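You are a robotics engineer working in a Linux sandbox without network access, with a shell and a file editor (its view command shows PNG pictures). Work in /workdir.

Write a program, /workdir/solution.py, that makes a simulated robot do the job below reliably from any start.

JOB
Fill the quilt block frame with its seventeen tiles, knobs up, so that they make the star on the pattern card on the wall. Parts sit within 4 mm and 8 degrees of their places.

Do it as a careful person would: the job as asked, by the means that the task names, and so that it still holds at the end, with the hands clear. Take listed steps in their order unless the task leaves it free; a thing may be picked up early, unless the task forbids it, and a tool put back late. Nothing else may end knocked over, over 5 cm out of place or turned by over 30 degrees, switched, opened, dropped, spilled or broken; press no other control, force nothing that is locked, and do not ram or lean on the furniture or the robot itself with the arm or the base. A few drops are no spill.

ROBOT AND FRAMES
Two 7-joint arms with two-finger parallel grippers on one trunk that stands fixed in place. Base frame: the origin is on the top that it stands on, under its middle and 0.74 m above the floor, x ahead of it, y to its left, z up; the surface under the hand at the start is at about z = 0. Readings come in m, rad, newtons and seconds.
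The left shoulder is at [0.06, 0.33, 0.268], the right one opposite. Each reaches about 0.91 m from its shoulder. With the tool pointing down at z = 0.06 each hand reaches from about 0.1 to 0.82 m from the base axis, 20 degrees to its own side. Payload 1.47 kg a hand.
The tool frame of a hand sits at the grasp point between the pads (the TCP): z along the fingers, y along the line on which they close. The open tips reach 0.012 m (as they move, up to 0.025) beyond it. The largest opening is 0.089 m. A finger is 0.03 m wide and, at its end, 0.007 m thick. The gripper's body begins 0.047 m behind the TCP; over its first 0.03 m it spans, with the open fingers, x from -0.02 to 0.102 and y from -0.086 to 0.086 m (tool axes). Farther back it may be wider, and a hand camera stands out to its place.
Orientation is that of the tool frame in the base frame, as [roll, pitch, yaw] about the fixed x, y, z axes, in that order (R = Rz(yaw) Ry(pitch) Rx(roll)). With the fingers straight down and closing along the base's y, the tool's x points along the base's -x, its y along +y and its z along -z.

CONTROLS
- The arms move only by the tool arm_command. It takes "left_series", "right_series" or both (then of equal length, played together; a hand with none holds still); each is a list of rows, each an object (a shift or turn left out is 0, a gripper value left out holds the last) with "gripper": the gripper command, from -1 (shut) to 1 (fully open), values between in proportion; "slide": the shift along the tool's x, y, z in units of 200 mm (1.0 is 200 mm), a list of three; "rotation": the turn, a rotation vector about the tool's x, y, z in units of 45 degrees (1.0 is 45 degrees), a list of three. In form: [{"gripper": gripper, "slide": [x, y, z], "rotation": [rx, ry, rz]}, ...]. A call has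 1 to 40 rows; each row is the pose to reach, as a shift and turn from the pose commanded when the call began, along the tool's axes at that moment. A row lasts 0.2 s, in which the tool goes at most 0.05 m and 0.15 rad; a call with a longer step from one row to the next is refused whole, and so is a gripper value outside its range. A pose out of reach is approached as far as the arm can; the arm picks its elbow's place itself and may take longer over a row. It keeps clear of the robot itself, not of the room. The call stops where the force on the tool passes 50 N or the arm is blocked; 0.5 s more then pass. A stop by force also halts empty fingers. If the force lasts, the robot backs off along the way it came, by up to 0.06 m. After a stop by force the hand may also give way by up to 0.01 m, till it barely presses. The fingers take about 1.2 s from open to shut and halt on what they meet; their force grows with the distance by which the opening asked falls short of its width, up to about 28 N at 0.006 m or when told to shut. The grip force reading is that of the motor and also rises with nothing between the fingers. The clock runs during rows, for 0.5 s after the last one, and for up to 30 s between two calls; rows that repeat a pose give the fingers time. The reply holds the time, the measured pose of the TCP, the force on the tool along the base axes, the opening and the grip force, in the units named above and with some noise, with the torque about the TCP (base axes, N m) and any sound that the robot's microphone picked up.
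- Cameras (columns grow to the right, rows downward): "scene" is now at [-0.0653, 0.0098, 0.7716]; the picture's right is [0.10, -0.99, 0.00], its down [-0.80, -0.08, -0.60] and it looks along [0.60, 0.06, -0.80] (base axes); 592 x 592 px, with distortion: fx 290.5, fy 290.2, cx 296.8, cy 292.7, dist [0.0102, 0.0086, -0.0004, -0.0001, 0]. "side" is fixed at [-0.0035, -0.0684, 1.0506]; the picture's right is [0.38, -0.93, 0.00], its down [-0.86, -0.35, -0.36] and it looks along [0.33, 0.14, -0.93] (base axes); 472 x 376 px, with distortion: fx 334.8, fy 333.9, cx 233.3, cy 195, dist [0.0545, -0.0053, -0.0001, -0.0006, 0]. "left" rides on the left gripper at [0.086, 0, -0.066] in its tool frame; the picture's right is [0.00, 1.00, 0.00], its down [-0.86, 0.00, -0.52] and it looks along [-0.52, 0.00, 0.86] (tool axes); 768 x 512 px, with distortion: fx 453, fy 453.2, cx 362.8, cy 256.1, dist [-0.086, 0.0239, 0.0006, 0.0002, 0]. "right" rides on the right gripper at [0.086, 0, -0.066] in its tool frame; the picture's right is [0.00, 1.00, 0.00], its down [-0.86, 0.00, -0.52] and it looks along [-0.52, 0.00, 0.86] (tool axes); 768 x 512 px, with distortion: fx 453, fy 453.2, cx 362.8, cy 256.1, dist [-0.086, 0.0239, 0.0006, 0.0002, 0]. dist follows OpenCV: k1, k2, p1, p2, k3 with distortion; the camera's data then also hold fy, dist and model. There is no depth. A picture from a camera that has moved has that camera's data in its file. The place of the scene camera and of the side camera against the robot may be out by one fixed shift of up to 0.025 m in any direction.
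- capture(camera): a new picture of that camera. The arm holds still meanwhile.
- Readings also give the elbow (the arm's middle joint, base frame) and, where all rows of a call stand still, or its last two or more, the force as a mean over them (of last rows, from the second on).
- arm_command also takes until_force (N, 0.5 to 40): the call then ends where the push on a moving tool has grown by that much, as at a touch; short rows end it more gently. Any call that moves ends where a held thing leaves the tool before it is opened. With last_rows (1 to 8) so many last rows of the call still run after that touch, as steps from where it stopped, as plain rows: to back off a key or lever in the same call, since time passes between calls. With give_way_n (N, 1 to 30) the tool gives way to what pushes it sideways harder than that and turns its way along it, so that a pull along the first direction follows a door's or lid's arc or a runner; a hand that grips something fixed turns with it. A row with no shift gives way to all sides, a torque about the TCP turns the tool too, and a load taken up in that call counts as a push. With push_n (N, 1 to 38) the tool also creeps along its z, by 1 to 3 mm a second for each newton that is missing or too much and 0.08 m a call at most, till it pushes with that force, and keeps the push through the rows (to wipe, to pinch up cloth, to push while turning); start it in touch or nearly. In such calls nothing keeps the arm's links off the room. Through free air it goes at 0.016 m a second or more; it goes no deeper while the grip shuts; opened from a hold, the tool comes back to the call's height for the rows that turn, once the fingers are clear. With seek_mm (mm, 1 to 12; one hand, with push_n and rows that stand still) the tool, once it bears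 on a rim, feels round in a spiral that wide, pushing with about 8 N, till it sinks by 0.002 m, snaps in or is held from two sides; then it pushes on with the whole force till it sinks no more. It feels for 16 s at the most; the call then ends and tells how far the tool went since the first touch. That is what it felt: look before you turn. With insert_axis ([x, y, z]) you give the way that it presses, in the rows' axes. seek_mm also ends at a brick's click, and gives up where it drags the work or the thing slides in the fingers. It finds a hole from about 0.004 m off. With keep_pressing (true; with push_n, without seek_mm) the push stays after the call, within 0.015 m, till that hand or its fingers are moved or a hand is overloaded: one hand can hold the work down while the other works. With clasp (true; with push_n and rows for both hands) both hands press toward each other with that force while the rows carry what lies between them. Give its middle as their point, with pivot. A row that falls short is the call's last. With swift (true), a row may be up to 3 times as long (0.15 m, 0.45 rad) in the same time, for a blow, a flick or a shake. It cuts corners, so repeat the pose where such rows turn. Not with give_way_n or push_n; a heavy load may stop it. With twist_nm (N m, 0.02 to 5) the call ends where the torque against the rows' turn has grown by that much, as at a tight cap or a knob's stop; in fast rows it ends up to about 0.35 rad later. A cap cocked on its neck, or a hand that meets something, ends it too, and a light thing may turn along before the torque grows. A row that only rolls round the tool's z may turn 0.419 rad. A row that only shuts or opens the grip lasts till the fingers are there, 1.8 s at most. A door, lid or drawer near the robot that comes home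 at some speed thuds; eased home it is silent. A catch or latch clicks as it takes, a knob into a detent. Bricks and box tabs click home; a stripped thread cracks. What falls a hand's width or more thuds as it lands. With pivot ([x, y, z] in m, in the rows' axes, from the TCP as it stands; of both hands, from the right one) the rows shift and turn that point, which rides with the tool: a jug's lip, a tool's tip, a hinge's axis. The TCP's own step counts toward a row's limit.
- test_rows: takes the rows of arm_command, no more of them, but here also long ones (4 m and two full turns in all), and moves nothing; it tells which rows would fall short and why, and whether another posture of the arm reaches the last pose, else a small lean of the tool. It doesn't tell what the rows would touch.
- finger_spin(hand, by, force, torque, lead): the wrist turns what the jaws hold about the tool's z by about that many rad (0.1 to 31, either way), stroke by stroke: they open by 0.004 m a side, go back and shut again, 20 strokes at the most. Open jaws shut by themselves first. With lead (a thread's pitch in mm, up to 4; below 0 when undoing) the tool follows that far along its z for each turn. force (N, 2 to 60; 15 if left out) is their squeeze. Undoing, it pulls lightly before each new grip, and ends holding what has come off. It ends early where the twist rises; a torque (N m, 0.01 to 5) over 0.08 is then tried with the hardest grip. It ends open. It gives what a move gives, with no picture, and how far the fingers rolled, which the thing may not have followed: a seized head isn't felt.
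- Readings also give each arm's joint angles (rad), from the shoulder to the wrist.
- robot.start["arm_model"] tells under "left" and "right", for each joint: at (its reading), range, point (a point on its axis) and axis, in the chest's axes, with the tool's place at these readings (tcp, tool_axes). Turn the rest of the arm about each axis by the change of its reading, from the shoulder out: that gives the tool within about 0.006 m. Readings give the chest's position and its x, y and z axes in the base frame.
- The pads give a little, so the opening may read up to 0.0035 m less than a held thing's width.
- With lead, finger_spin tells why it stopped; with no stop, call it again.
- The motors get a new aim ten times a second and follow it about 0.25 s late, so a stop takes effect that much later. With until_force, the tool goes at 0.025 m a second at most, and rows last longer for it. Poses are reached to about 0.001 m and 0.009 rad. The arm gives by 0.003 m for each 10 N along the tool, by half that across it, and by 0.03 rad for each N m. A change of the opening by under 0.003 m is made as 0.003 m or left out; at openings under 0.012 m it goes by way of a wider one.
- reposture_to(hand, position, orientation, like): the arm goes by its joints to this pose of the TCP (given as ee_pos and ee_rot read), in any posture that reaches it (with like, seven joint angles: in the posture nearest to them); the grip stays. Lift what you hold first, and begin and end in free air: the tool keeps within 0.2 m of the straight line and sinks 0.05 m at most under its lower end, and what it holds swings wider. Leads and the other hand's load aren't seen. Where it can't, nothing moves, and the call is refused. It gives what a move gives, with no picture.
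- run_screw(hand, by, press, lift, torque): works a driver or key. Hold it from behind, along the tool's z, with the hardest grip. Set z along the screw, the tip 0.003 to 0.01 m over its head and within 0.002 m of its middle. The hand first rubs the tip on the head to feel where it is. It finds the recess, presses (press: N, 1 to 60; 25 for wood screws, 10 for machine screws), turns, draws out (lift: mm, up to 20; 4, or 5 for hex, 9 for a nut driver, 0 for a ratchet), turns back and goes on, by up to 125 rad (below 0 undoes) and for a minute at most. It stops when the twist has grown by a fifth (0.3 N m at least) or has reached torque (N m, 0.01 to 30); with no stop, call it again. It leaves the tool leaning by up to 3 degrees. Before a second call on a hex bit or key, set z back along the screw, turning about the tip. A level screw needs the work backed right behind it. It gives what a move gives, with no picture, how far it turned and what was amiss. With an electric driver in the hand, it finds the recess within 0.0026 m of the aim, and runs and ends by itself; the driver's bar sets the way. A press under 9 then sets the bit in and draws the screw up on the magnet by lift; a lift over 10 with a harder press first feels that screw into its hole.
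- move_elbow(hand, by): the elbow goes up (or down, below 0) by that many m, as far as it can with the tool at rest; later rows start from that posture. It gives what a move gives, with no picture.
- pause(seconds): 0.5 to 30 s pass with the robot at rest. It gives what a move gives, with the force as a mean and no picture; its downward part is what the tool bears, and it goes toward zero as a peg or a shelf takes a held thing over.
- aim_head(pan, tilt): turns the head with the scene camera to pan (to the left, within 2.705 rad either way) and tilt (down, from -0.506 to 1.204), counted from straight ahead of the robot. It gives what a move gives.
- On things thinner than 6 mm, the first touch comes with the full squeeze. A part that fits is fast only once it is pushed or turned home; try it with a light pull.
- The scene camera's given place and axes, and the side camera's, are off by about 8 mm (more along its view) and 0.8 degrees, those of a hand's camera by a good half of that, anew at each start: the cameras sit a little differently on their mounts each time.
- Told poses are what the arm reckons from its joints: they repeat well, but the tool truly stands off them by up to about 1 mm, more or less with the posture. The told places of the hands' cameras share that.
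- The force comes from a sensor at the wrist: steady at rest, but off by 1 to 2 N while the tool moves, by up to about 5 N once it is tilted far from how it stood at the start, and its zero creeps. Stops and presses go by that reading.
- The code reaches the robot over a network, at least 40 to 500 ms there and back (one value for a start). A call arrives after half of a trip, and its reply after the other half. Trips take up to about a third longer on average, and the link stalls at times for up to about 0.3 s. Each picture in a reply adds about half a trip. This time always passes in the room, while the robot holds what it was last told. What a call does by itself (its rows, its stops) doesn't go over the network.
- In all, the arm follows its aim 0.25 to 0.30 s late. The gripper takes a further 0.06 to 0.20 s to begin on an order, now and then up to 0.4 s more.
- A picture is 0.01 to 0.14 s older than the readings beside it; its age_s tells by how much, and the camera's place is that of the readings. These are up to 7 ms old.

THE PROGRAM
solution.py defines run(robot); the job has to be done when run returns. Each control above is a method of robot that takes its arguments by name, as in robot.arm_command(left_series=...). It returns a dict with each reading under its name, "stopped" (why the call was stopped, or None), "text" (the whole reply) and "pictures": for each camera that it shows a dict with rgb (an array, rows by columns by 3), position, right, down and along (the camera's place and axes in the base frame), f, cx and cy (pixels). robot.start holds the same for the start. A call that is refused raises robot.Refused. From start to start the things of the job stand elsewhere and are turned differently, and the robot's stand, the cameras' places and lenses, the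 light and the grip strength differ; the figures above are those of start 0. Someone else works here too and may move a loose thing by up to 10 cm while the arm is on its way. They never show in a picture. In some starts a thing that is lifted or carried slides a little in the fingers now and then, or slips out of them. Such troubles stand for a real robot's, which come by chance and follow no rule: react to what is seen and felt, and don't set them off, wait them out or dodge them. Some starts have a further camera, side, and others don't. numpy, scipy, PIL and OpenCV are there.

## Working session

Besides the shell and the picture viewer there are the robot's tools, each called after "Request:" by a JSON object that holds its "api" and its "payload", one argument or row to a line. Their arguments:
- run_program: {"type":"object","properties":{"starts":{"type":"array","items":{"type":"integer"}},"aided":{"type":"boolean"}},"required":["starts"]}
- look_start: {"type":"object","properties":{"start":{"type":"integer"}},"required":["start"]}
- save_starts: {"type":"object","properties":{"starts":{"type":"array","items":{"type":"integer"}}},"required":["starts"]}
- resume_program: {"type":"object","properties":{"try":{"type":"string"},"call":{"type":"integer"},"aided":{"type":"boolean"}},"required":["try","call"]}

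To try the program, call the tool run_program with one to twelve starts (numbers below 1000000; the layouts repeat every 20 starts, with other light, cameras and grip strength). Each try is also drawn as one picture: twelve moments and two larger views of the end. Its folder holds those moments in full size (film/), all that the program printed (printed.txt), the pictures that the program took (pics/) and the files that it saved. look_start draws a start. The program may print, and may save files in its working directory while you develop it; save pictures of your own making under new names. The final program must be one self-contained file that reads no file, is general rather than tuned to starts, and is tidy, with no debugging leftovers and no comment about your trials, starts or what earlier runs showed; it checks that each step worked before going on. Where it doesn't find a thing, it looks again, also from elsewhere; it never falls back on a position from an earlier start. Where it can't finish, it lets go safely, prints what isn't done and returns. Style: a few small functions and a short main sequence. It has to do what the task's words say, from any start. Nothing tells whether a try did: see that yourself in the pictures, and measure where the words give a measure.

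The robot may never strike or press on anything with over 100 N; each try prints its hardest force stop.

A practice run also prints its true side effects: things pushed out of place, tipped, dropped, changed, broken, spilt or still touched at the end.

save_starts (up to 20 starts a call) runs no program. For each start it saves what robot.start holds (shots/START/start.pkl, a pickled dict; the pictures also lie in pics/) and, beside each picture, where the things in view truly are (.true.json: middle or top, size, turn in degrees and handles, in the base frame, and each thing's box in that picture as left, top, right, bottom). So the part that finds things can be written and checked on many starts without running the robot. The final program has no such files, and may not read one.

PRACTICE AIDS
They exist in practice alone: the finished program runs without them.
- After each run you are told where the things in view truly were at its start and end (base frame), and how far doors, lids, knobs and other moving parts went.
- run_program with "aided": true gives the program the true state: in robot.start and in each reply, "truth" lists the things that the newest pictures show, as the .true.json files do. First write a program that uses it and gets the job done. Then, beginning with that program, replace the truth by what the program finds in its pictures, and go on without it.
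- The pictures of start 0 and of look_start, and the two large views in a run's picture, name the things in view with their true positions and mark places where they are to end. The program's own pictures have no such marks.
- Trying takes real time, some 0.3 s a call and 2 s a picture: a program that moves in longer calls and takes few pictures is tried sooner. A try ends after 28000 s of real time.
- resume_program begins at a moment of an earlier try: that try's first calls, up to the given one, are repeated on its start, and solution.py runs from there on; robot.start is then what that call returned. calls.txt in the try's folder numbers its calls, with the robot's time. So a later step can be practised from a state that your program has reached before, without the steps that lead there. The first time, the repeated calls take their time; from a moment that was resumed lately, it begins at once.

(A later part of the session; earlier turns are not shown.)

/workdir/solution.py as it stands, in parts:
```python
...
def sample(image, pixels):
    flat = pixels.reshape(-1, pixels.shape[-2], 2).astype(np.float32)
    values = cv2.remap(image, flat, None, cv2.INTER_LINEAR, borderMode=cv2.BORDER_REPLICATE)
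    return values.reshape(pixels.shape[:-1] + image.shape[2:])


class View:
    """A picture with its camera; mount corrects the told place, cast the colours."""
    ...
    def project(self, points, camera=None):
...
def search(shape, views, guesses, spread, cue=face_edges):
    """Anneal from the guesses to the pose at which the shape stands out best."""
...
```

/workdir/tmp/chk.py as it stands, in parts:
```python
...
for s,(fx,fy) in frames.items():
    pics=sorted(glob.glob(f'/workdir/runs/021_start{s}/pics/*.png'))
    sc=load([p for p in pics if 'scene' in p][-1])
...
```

Request:
{"api": "run_program", "payload": {
  "starts": [100,101,102,111,116,117,118,119]
}}

```text
start 100: the program ran to its end; ended at 562 s after 332 calls; force stops 0; side effects: none; picture: runs/022_start100/film.png
truly, at the start (base frame, m): large square tile middle [0.481, 0.193, 0.023], turned 110.0 degrees; small square tile middle [0.475, -0.19, 0.023], turned -90.0 degrees; large triangle tile middle [0.346, 0.215, 0.023], turned -45.0 degrees; blue triangle tile middle [0.41, 0.461, 0.023], turned 13.0 degrees; red triangle tile middle [0.507, 0.322, 0.023], turned 150.0 degrees; small square tile middle [0.421, -0.433, 0.023], turned 59.0 degrees; large triangle tile middle [0.219, 0.197, 0.023], turned -30.0 degrees; blue triangle tile middle [0.517, -0.304, 0.023], turned -71.0 degrees; red triangle tile middle [0.397, -0.182, 0.023], turned 90.0 degrees; small square tile middle [0.238, -0.19, 0.023], turned -90.0 degrees; large triangle tile middle [0.36, 0.338, 0.023], turned -152.0 degrees; blue triangle tile middle [0.323, -0.177, 0.023], turned 0.0 degrees; red triangle tile middle [0.289, -0.283, 0.023], turned -38.0 degrees; small square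 tile middle [0.219, -0.389, 0.023], turned 43.0 degrees; large triangle tile middle [0.168, 0.438, 0.013], turned 124.0 degrees; blue triangle tile middle [0.327, -0.388, 0.023], turned -90.0 degrees
truly, at the end (base frame, m): large square tile middle [0.34, 0.001, 0.031], turned 90.0 degrees; small square tile middle [0.264, 0.076, 0.031], turned 0.0 degrees; large triangle tile middle [0.44, 0.0, 0.031], turned -45.0 degrees; blue triangle tile middle [0.365, -0.075, 0.031], turned 179.0 degrees; red triangle tile middle [0.314, -0.075, 0.031], turned -89.0 degrees; small square tile middle [0.415, -0.076, 0.031], turned 90.0 degrees; large triangle tile middle [0.339, 0.1, 0.031], turned 45.0 degrees; blue triangle tile middle [0.314, 0.076, 0.031], turned 0.0 degrees; red triangle tile middle [0.416, -0.026, 0.031], turned -1.0 degrees; small square tile middle [0.415, 0.076, 0.031], turned -90.0 degrees; large triangle tile middle [0.239, -0.001, 0.031], turned 135.0 degrees; blue triangle tile middle [0.415, 0.026, 0.031], turned -90.0 degrees; red triangle tile middle [0.365, 0.076, 0.031], turned 90.0 degrees; small square tile middle [0.264, -0.076, 0.031], turned 90.0 degrees; large triangle tile middle [0.339, -0.1, 0.031], turned -135.0 degrees; blue triangle tile middle [0.264, -0.026, 0.031], turned 91.0 degrees
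Done: all seventeen tiles sit in the frame as on the card.

start 101: the program ran to its end; ended at 631 s after 373 calls; force stops 0; side effects: none; picture: runs/022_start101/film.png
truly, at the start (base frame, m): large square tile middle [0.435, 0.11, 0.023], turned -90.0 degrees; small square tile middle [0.51, -0.3, 0.023], turned -48.0 degrees; large triangle tile middle [0.308, 0.264, 0.023], turned -32.0 degrees; blue triangle tile middle [0.422, 0.283, 0.023], turned 90.0 degrees; red triangle tile middle [0.468, 0.207, 0.023], turned -90.0 degrees; small square tile middle [0.235, -0.29, 0.023], turned -61.0 degrees; large triangle tile middle [0.217, 0.085, 0.023], turned 8.0 degrees; blue triangle tile middle [0.534, -0.412, 0.02], turned 83.0 degrees; red triangle tile middle [0.397, -0.282, 0.023], turned 90.0 degrees; small square tile middle [0.365, -0.542, 0.023], turned -52.0 degrees; large triangle tile middle [0.178, 0.188, 0.015], turned 127.0 degrees; blue triangle tile middle [0.323, -0.277, 0.023], turned 0.0 degrees; red triangle tile middle [0.297, -0.383, 0.023], turned 180.0 degrees; small square tile middle [0.238, -0.477, 0.023], turned 47.0 degrees; large triangle tile middle [0.364, 0.384, 0.019], turned 105.0 degrees; blue triangle tile middle [0.24, -0.364, 0.023], turned 0.0 degrees
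truly, at the end (base frame, m): large square tile middle [0.339, -0.1, 0.031], turned -90.0 degrees; small square tile middle [0.264, -0.025, 0.031], turned 0.0 degrees; large triangle tile middle [0.239, -0.1, 0.031], turned 135.0 degrees; blue triangle tile middle [0.263, -0.125, 0.031], turned 90.0 degrees; red triangle tile middle [0.313, -0.176, 0.031], turned -90.0 degrees; small square tile middle [0.415, -0.025, 0.031], turned -1.0 degrees; large triangle tile middle [0.44, -0.1, 0.031], turned -45.0 degrees; blue triangle tile middle [0.364, -0.175, 0.031], turned 179.0 degrees; red triangle tile middle [0.414, -0.126, 0.031], turned -1.0 degrees; small square tile middle [0.415, -0.176, 0.031], turned 0.0 degrees; large triangle tile middle [0.339, 0.0, 0.031], turned 45.0 degrees; blue triangle tile middle [0.414, -0.075, 0.031], turned -90.0 degrees; red triangle tile middle [0.364, -0.024, 0.031], turned 90.0 degrees; small square tile middle [0.264, -0.176, 0.031], turned 90.0 degrees; large triangle tile middle [0.339, -0.2, 0.031], turned -135.0 degrees; blue triangle tile middle [0.313, -0.025, 0.031], turned 0.0 degrees
Looking again: the fingers missed a green square
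Done: all seventeen tiles sit in the frame as on the card.

start 102: the program ran to its end; ended at 700 s after 417 calls; force stops 0; side effects: none; picture: runs/022_start102/film.png
truly, at the start (base frame, m): large square tile middle [0.519, 0.262, 0.023], turned -175.0 degrees; small square tile middle [0.525, 0.033, 0.022], turned -90.0 degrees; large triangle tile middle [0.346, 0.265, 0.023], turned -45.0 degrees; blue triangle tile middle [0.474, 0.405, 0.023], turned -4.0 degrees; red triangle tile middle [0.554, 0.372, 0.013], turned -55.0 degrees; small square tile middle [0.385, -0.22, 0.023], turned -90.0 degrees; large triangle tile middle [0.209, 0.26, 0.023], turned 59.0 degrees; blue triangle tile middle [0.473, -0.223, 0.023], turned -90.0 degrees; red triangle tile middle [0.397, -0.132, 0.023], turned 90.0 degrees; small square tile middle [0.488, -0.322, 0.023], turned -143.0 degrees; large triangle tile middle [0.309, 0.4, 0.023], turned 135.0 degrees; blue triangle tile middle [0.311, -0.221, 0.023], turned -140.0 degrees; red triangle tile middle [0.381, -0.401, 0.023], turned 143.0 degrees; small square tile middle [0.216, -0.275, 0.023], turned -92.0 degrees; large triangle tile middle [0.187, 0.42, 0.023], turned 153.0 degrees; blue triangle tile middle [0.208, -0.17, 0.023], turned 99.0 degrees
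truly, at the end (base frame, m): large square tile middle [0.339, 0.05, 0.031], turned 179.0 degrees; small square tile middle [0.415, 0.125, 0.031], turned -90.0 degrees; large triangle tile middle [0.44, 0.049, 0.031], turned -45.0 degrees; blue triangle tile middle [0.365, -0.027, 0.031], turned -179.0 degrees; red triangle tile middle [0.264, 0.075, 0.031], turned -180.0 degrees; small square tile middle [0.264, 0.125, 0.031], turned 0.0 degrees; large triangle tile middle [0.34, 0.15, 0.031], turned 45.0 degrees; blue triangle tile middle [0.263, 0.024, 0.031], turned 90.0 degrees; red triangle tile middle [0.415, 0.024, 0.031], turned -1.0 degrees; small square tile middle [0.415, -0.026, 0.031], turned -90.0 degrees; large triangle tile middle [0.239, 0.05, 0.031], turned 135.0 degrees; blue triangle tile middle [0.314, 0.126, 0.031], turned 0.0 degrees; red triangle tile middle [0.313, -0.026, 0.031], turned -90.0 degrees; small square tile middle [0.264, -0.025, 0.031], turned -90.0 degrees; large triangle tile middle [0.339, -0.051, 0.031], turned -135.0 degrees; blue triangle tile middle [0.415, 0.076, 0.031], turned -90.0 degrees
Looking again: the fingers missed a green square
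Looking again: the right arm fell short: stopped (right hand): the held thing left the tool; the commanded pose is now the measured one
Done: all seventeen tiles sit in the frame as on the card.

start 111: the program ran to its end; ended at 617 s after 375 calls; force stops 0; side effects: none; picture: runs/022_start111/film.png
truly, at the start (base frame, m): large square tile middle [0.435, 0.11, 0.023], turned -90.0 degrees; small square tile middle [0.475, -0.29, 0.023], turned -90.0 degrees; large triangle tile middle [0.346, 0.115, 0.023], turned -45.0 degrees; blue triangle tile middle [0.472, 0.307, 0.023], turned -101.0 degrees; red triangle tile middle [0.523, 0.221, 0.023], turned -49.0 degrees; small square tile middle [0.385, -0.37, 0.023], turned -90.0 degrees; large triangle tile middle [0.271, 0.115, 0.023], turned -45.0 degrees; blue triangle tile middle [0.513, -0.439, 0.023], turned 24.0 degrees; red triangle tile middle [0.344, -0.293, 0.023], turned -147.0 degrees; small square tile middle [0.227, -0.264, 0.023], turned 71.0 degrees; large triangle tile middle [0.336, 0.349, 0.023], turned 31.0 degrees; blue triangle tile middle [0.349, -0.531, 0.023], turned -3.0 degrees; red triangle tile middle [0.457, -0.53, 0.023], turned -133.0 degrees; small square tile middle [0.217, -0.488, 0.023], turned 96.0 degrees; large triangle tile middle [0.178, 0.319, 0.019], turned 97.0 degrees; blue triangle tile middle [0.22, -0.342, 0.023], turned 9.0 degrees
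truly, at the end (base frame, m): large square tile middle [0.339, -0.1, 0.031], turned -90.0 degrees; small square tile middle [0.264, -0.025, 0.031], turned 0.0 degrees; large triangle tile middle [0.44, -0.1, 0.031], turned -45.0 degrees; blue triangle tile middle [0.365, -0.176, 0.031], turned -179.0 degrees; red triangle tile middle [0.263, -0.075, 0.031], turned 179.0 degrees; small square tile middle [0.264, -0.176, 0.031], turned -90.0 degrees; large triangle tile middle [0.34, 0.0, 0.031], turned 45.0 degrees; blue triangle tile middle [0.314, -0.024, 0.031], turned 1.0 degrees; red triangle tile middle [0.414, -0.126, 0.031], turned 1.0 degrees; small square tile middle [0.415, -0.025, 0.031], turned 90.0 degrees; large triangle tile middle [0.239, -0.101, 0.031], turned 135.0 degrees; blue triangle tile middle [0.264, -0.126, 0.031], turned 90.0 degrees; red triangle tile middle [0.313, -0.176, 0.031], turned -90.0 degrees; small square tile middle [0.415, -0.176, 0.031], turned -180.0 degrees; large triangle tile middle [0.339, -0.201, 0.031], turned -135.0 degrees; blue triangle tile middle [0.415, -0.074, 0.031], turned -90.0 degrees
Looking again: the left arm fell short: stopped (left hand): the held thing left the tool; the commanded pose is now the measured one
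Done: all seventeen tiles sit in the frame as on the card.

start 116: the program ran to its end; ended at 627 s after 350 calls; force stops 0; side effects: none; picture: runs/022_start116/film.png
truly, at the start (base frame, m): large square tile middle [0.435, 0.21, 0.023], turned -90.0 degrees; small square tile middle [0.519, 0.052, 0.023], turned 16.0 degrees; large triangle tile middle [0.362, 0.49, 0.016], turned 28.0 degrees; blue triangle tile middle [0.525, 0.418, 0.022], turned 39.0 degrees; red triangle tile middle [0.468, 0.307, 0.023], turned -90.0 degrees; small square tile middle [0.385, -0.27, 0.023], turned -90.0 degrees; large triangle tile middle [0.223, 0.177, 0.023], turned 159.0 degrees; blue triangle tile middle [0.518, -0.27, 0.023], turned -123.0 degrees; red triangle tile middle [0.527, -0.044, 0.023], turned -93.0 degrees; small square tile middle [0.317, -0.459, 0.023], turned -91.0 degrees; large triangle tile middle [0.309, 0.35, 0.023], turned 135.0 degrees; blue triangle tile middle [0.291, -0.171, 0.023], turned -21.0 degrees; red triangle tile middle [0.297, -0.283, 0.023], turned 180.0 degrees; small square tile middle [0.202, -0.274, 0.023], turned 18.0 degrees; large triangle tile middle [0.202, 0.408, 0.023], turned 173.0 degrees; blue triangle tile middle [0.212, -0.36, 0.023], turned -149.0 degrees
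truly, at the end (base frame, m): large square tile middle [0.34, 0.0, 0.031], turned -90.0 degrees; small square tile middle [0.415, 0.075, 0.031], turned 0.0 degrees; large triangle tile middle [0.34, -0.101, 0.031], turned -135.0 degrees; blue triangle tile middle [0.366, -0.076, 0.031], turned -180.0 degrees; red triangle tile middle [0.265, 0.025, 0.031], turned -179.0 degrees; small square tile middle [0.264, 0.075, 0.031], turned 0.0 degrees; large triangle tile middle [0.44, -0.001, 0.031], turned -45.0 degrees; blue triangle tile middle [0.314, 0.076, 0.031], turned 1.0 degrees; red triangle tile middle [0.416, -0.026, 0.031], turned 0.0 degrees; small square tile middle [0.416, -0.076, 0.031], turned 0.0 degrees; large triangle tile middle [0.34, 0.1, 0.031], turned 45.0 degrees; blue triangle tile middle [0.416, 0.025, 0.031], turned -89.0 degrees; red triangle tile middle [0.366, 0.075, 0.031], turned 90.0 degrees; small square tile middle [0.264, -0.076, 0.031], turned 90.0 degrees; large triangle tile middle [0.24, -0.001, 0.031], turned 136.0 degrees; blue triangle tile middle [0.265, -0.026, 0.031], turned 91.0 degrees
Done: all seventeen tiles sit in the frame as on the card.

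start 117: the program ran to its end; ended at 577 s after 380 calls; force stops 0; side effects: none; picture: runs/022_start117/film.png
truly, at the start (base frame, m): large square tile middle [0.435, 0.26, 0.023], turned -90.0 degrees; small square tile middle [0.475, -0.14, 0.023], turned -90.0 degrees; large triangle tile middle [0.346, 0.265, 0.023], turned -45.0 degrees; blue triangle tile middle [0.513, 0.492, 0.023], turned 14.0 degrees; red triangle tile middle [0.539, 0.339, 0.02], turned -152.0 degrees; small square tile middle [0.276, -0.373, 0.023], turned -88.0 degrees; large triangle tile middle [0.201, 0.276, 0.023], turned 92.0 degrees; blue triangle tile middle [0.475, -0.263, 0.023], turned -77.0 degrees; red triangle tile middle [0.397, -0.132, 0.023], turned 90.0 degrees; small square tile middle [0.187, -0.302, 0.02], turned -177.0 degrees; large triangle tile middle [0.36, 0.525, 0.023], turned 46.0 degrees; blue triangle tile middle [0.377, -0.397, 0.023], turned -166.0 degrees; red triangle tile middle [0.295, -0.158, 0.023], turned 31.0 degrees; small square tile middle [0.36, -0.303, 0.023], turned -105.0 degrees; large triangle tile middle [0.167, 0.454, 0.018], turned 178.0 degrees; blue triangle tile middle [0.191, -0.135, 0.02], turned -11.0 degrees
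truly, at the end (base frame, m): large square tile middle [0.34, 0.05, 0.031], turned -91.0 degrees; small square tile middle [0.415, 0.126, 0.031], turned -90.0 degrees; large triangle tile middle [0.44, 0.049, 0.031], turned -45.0 degrees; blue triangle tile middle [0.365, -0.026, 0.031], turned 180.0 degrees; red triangle tile middle [0.265, 0.075, 0.031], turned 180.0 degrees; small square tile middle [0.415, -0.026, 0.031], turned 0.0 degrees; large triangle tile middle [0.34, 0.15, 0.031], turned 45.0 degrees; blue triangle tile middle [0.314, 0.126, 0.031], turned -1.0 degrees; red triangle tile middle [0.416, 0.024, 0.031], turned -1.0 degrees; small square tile middle [0.264, -0.025, 0.031], turned -90.0 degrees; large triangle tile middle [0.24, 0.051, 0.031], turned 135.0 degrees; blue triangle tile middle [0.265, 0.024, 0.031], turned 89.0 degrees; red triangle tile middle [0.365, 0.126, 0.031], turned 90.0 degrees; small square tile middle [0.265, 0.126, 0.031], turned -90.0 degrees; large triangle tile middle [0.34, -0.05, 0.031], turned -136.0 degrees; blue triangle tile middle [0.416, 0.075, 0.031], turned -90.0 degrees
Looking again: a green square has to be set down and gripped anew
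Done: all seventeen tiles sit in the frame as on the card.

start 118: the program ran to its end; ended at 505 s after 334 calls; force stops 0; side effects: none; picture: runs/022_start118/film.png
truly, at the start (base frame, m): large square tile middle [0.435, 0.21, 0.023], turned -90.0 degrees; small square tile middle [0.515, -0.113, 0.023], turned -31.0 degrees; large triangle tile middle [0.346, 0.215, 0.023], turned -45.0 degrees; blue triangle tile middle [0.474, 0.411, 0.023], turned 47.0 degrees; red triangle tile middle [0.497, 0.337, 0.023], turned -2.0 degrees; small square tile middle [0.277, -0.177, 0.023], turned 21.0 degrees; large triangle tile middle [0.199, 0.176, 0.023], turned -11.0 degrees; blue triangle tile middle [0.473, -0.273, 0.023], turned -90.0 degrees; red triangle tile middle [0.397, -0.182, 0.023], turned 90.0 degrees; small square tile middle [0.19, -0.255, 0.021], turned -36.0 degrees; large triangle tile middle [0.354, 0.361, 0.023], turned 56.0 degrees; blue triangle tile middle [0.326, -0.445, 0.023], turned -163.0 degrees; red triangle tile middle [0.315, -0.332, 0.023], turned 95.0 degrees; small square tile middle [0.42, -0.348, 0.023], turned -161.0 degrees; large triangle tile middle [0.226, 0.35, 0.023], turned 135.0 degrees; blue triangle tile middle [0.213, -0.377, 0.023], turned 131.0 degrees
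truly, at the end (base frame, m): large square tile middle [0.34, 0.0, 0.031], turned -90.0 degrees; small square tile middle [0.264, 0.075, 0.031], turned 0.0 degrees; large triangle tile middle [0.44, 0.0, 0.031], turned -45.0 degrees; blue triangle tile middle [0.264, -0.026, 0.031], turned 91.0 degrees; red triangle tile middle [0.264, 0.024, 0.031], turned 180.0 degrees; small square tile middle [0.415, 0.075, 0.031], turned 1.0 degrees; large triangle tile middle [0.339, 0.1, 0.031], turned 45.0 degrees; blue triangle tile middle [0.416, 0.026, 0.031], turned -89.0 degrees; red triangle tile middle [0.415, -0.026, 0.031], turned -1.0 degrees; small square tile middle [0.265, -0.076, 0.031], turned 0.0 degrees; large triangle tile middle [0.24, -0.001, 0.031], turned 135.0 degrees; blue triangle tile middle [0.365, -0.076, 0.031], turned -179.0 degrees; red triangle tile middle [0.365, 0.075, 0.031], turned 90.0 degrees; small square tile middle [0.416, -0.076, 0.031], turned -90.0 degrees; large triangle tile middle [0.34, -0.101, 0.031], turned -135.0 degrees; blue triangle tile middle [0.314, 0.075, 0.031], turned 1.0 degrees
Done: all seventeen tiles sit in the frame as on the card.

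start 119: the program ran to its end; ended at 533 s after 335 calls; force stops 0; side effects: none; picture: runs/022_start119/film.png
truly, at the start (base frame, m): large square tile middle [0.408, 0.315, 0.023], turned -7.0 degrees; small square tile middle [0.405, -0.09, 0.023], turned 54.0 degrees; large triangle tile middle [0.217, 0.561, 0.023], turned 44.0 degrees; blue triangle tile middle [0.517, 0.336, 0.023], turned -27.0 degrees; red triangle tile middle [0.408, 0.434, 0.023], turned 66.0 degrees; small square tile middle [0.385, -0.17, 0.023], turned -90.0 degrees; large triangle tile middle [0.259, 0.275, 0.023], turned 163.0 degrees; blue triangle tile middle [0.503, -0.271, 0.023], turned -126.0 degrees; red triangle tile middle [0.507, 0.029, 0.023], turned 34.0 degrees; small square tile middle [0.22, -0.076, 0.023], turned -36.0 degrees; large triangle tile middle [0.309, 0.45, 0.023], turned 135.0 degrees; blue triangle tile middle [0.323, -0.077, 0.023], turned 0.0 degrees; red triangle tile middle [0.297, -0.183, 0.023], turned 180.0 degrees; small square tile middle [0.471, -0.173, 0.023], turned -139.0 degrees; large triangle tile middle [0.195, 0.44, 0.018], turned -39.0 degrees; blue triangle tile middle [0.437, -0.351, 0.023], turned -142.0 degrees
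truly, at the end (base frame, m): large square tile middle [0.341, 0.1, 0.031], turned 0.0 degrees; small square tile middle [0.415, 0.175, 0.031], turned 90.0 degrees; large triangle tile middle [0.34, -0.001, 0.031], turned -135.0 degrees; blue triangle tile middle [0.315, 0.175, 0.031], turned 0.0 degrees; red triangle tile middle [0.265, 0.125, 0.031], turned 180.0 degrees; small square tile middle [0.265, 0.024, 0.031], turned -90.0 degrees; large triangle tile middle [0.44, 0.101, 0.031], turned -45.0 degrees; blue triangle tile middle [0.265, 0.075, 0.031], turned 89.0 degrees; red triangle tile middle [0.416, 0.074, 0.031], turned 0.0 degrees; small square tile middle [0.264, 0.175, 0.031], turned 0.0 degrees; large triangle tile middle [0.34, 0.2, 0.031], turned 45.0 degrees; blue triangle tile middle [0.416, 0.125, 0.031], turned -90.0 degrees; red triangle tile middle [0.365, 0.176, 0.031], turned 90.0 degrees; small square tile middle [0.416, 0.024, 0.031], turned -90.0 degrees; large triangle tile middle [0.24, 0.1, 0.031], turned 135.0 degrees; blue triangle tile middle [0.365, 0.024, 0.031], turned -180.0 degrees
Done: all seventeen tiles sit in the frame as on the card.
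```

```bash
cd /workdir/tmp && sed -e 's/^frames=.*/frames={100:(.34,0),101:(.34,-.1),102:(.34,.05),111:(.34,-.1),116:(.34,0),117:(.34,.05),118:(.34,0),119:(.34,.1)}/' -e 's/021_start/022_start/' -e '/^for k in range(2)/,$d' chk.py > chk2.py && echo "Image.fromarray(np.vstack([np.hstack(cells[i:i+2]) for i in (0,2,4,6)])).save('chk2.png')" >> chk2.py && python3 chk2.py
cat > miss.py <<'E'
import glob, numpy as np, cv2
from PIL import Image
cells=[]
for r in ['021_start85','021_start86','021_start87','021_start88','021_start89','021_start92','021_start95','022_start101','022_start102']:
    calls=[l.split()[-1] for l in open(f'/workdir/runs/{r}/calls.txt') if l[0].isdigit()]
    pics=[p for p in sorted(glob.glob(f'/workdir/runs/{r}/pics/*.png')) if '/000_' not in p]
    caps=[i for i,c in enumerate(calls) if c=='capture']
    s=''.join({'capture':'c','arm_command':'a','reposture_to':'r'}.get(c,'x') for c in calls)
    import re
    hits=[m.start()+1 for m in re.finditer('rca{7}r',s)]
    print(r,len(caps),len(pics),hits)
    for h in hits[:1]:
        im=np.array(Image.open(pics[caps.index(h)]).convert('RGB').resize((420,280)))
        cv2.putText(im,r[9:],(5,25),0,0.9,(255,255,255),2); cells.append(im)
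E
python3 miss.py
```

```text
021_start85 112 112 [74]
021_start86 112 112 [74]
021_start87 128 128 [207]
021_start88 96 96 [120]
021_start89 97 97 [250]
021_start92 96 96 [258]
021_start95 97 97 [74]
022_start101 96 96 [89]
022_start102 112 112 [104]
```

View /workdir/tmp/chk2.png

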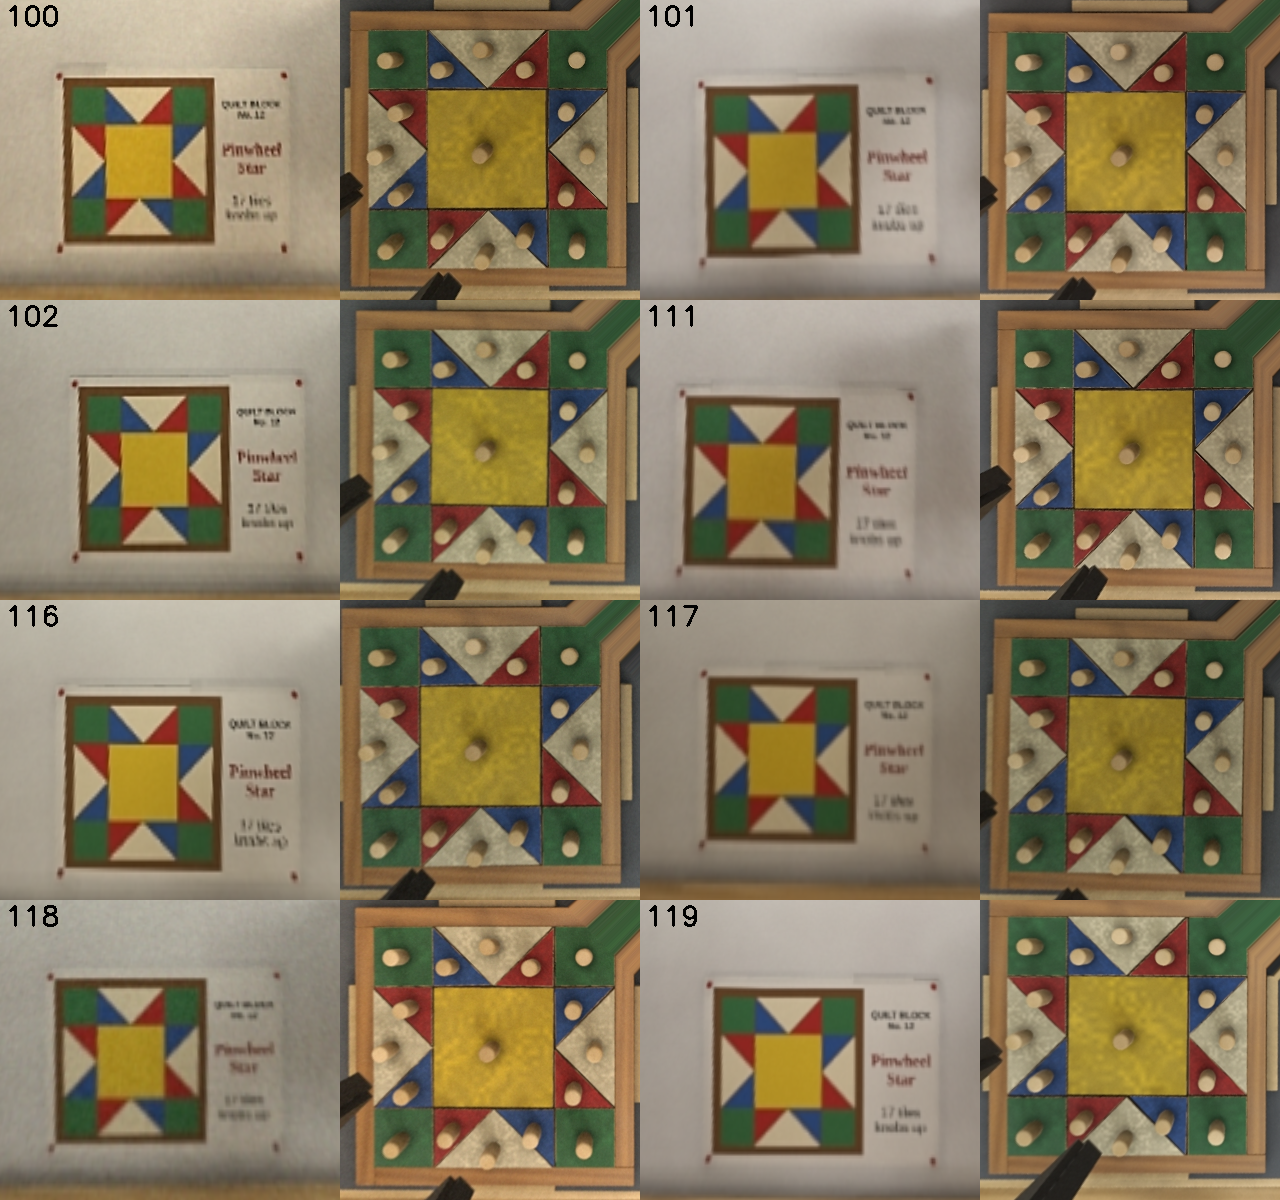

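```bash
cd /workdir/tmp && cat > miss.py <<'E'
import sys, glob, json, re, numpy as np, cv2
sys.dont_write_bytecode=True
sys.path.insert(0,'/workdir')
import solution as S
from PIL import Image
def load(p):
    d=json.load(open(p[:-4]+'.json')); d['rgb']=np.array(Image.open(p).convert('RGB')); return d
cells=[]
for r in ['021_start85','021_start86','021_start87','021_start88','021_start89','021_start92','021_start95','022_start101','022_start102']:
    calls=[l.split()[-1] for l in open(f'/workdir/runs/{r}/calls.txt') if l[0].isdigit()]
    pics=[p for p in sorted(glob.glob(f'/workdir/runs/{r}/pics/*.png')) if '/000_' not in p]
    caps=[i for i,c in enumerate(calls) if c=='capture']
    s=''.join({'capture':'c','arm_command':'a','reposture_to':'r'}.get(c,'x') for c in calls)
    k=caps.index(re.search('rca{7}r',s).start()+1)
    a=load(pics[k]); al,dn=np.array(a['along']),np.array(a['down'])
    tx=-0.52*al-0.86*dn; tz=0.86*al-0.52*dn
    spot=np.array(a['position'])-0.086*tx+(0.066+0.06+0.02)*tz
    x,y=np.mgrid[spot[0]+.1:spot[0]-.1:220j, spot[1]+.1:spot[1]-.1:220j]
    g=np.stack([x,y,np.full_like(x,.0185)],-1)
    later=[load(p) for p in pics[k+1:k+16]]
    b=min(later,key=lambda d:np.linalg.norm((S.View(d).project(g[110:111,110])[0]-(384,200))*(1,2)))
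    ims=[]
    for d in (a,b):
        v=S.View(d); px=v.project(g)
        im=np.uint8(S.sample(d['rgb'],px)*S.sample(v.clear,px)[...,None]); cv2.drawMarker(im,(110,110),(255,0,255),0,12,1); ims.append(im)
    c=np.pad(np.hstack(ims),((4,4),(4,4),(0,0)),constant_values=255); cv2.putText(c,r[9:],(8,25),0,0.7,(255,255,255),2); cells.append(c)
Image.fromarray(np.vstack([np.hstack(cells[i:i+3]) for i in (0,3,6)])).save('miss.png')
E
python3 miss.py; cmp /workdir/solution.py /workdir/runs/022_start119/solution.py && echo "final file = tested file"; tail -25 /workdir/solution.py
```

```text
final file = tested file
        else:
            print("Done: all seventeen tiles sit in the frame as on the card.")


def run(robot):
    quilt = Quilt(robot)
    for yaw in 2.4 * np.arange(ROUNDS):
        try:
            quilt.free_hands()
            if quilt.seats:
                quilt.inspect()
            else:
                quilt.prepare(yaw)
            if not quilt.to_do():
                break
            quilt.survey(yaw)
            while quilt.to_do():
                quilt.fill(*quilt.next_move())
        except (Setback, robot.Refused) as problem:
            print(f"Looking again: {problem}")
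    with suppress(Setback, robot.Refused):
        quilt.free_hands()
        for arm in quilt.arms:
            arm.park()
    quilt.report()
```

View /workdir/tmp/miss.png

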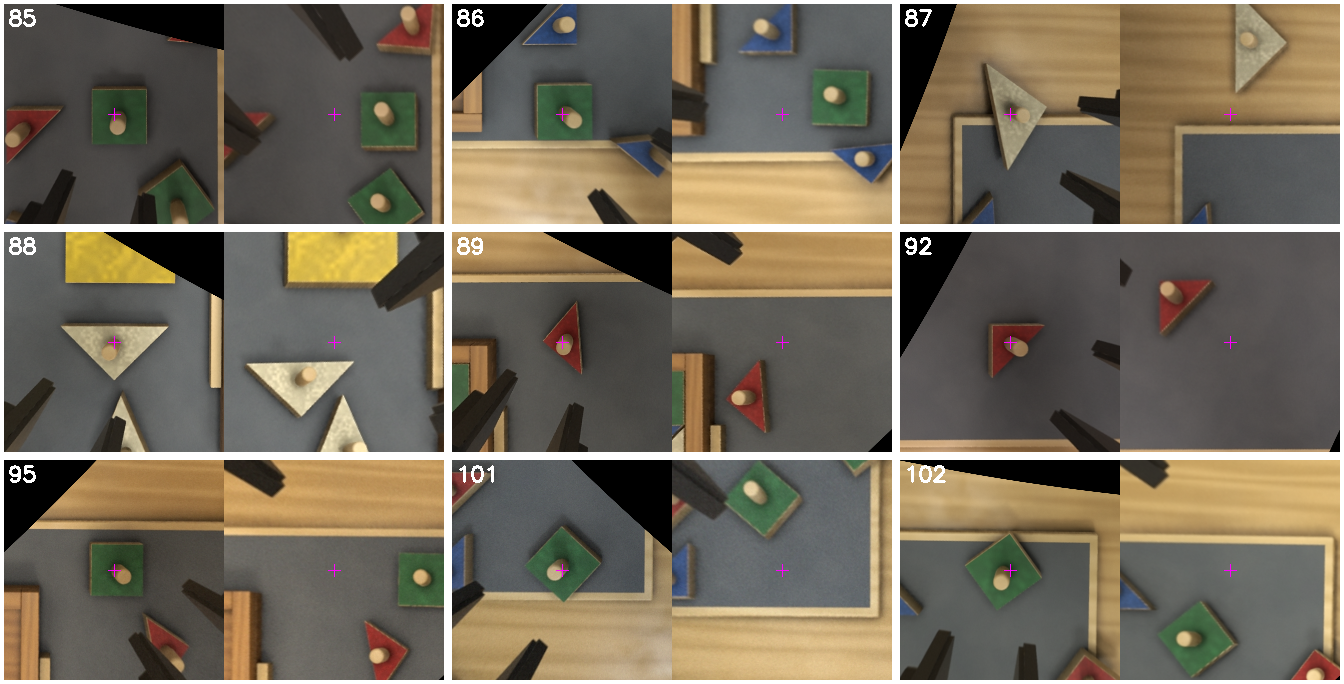

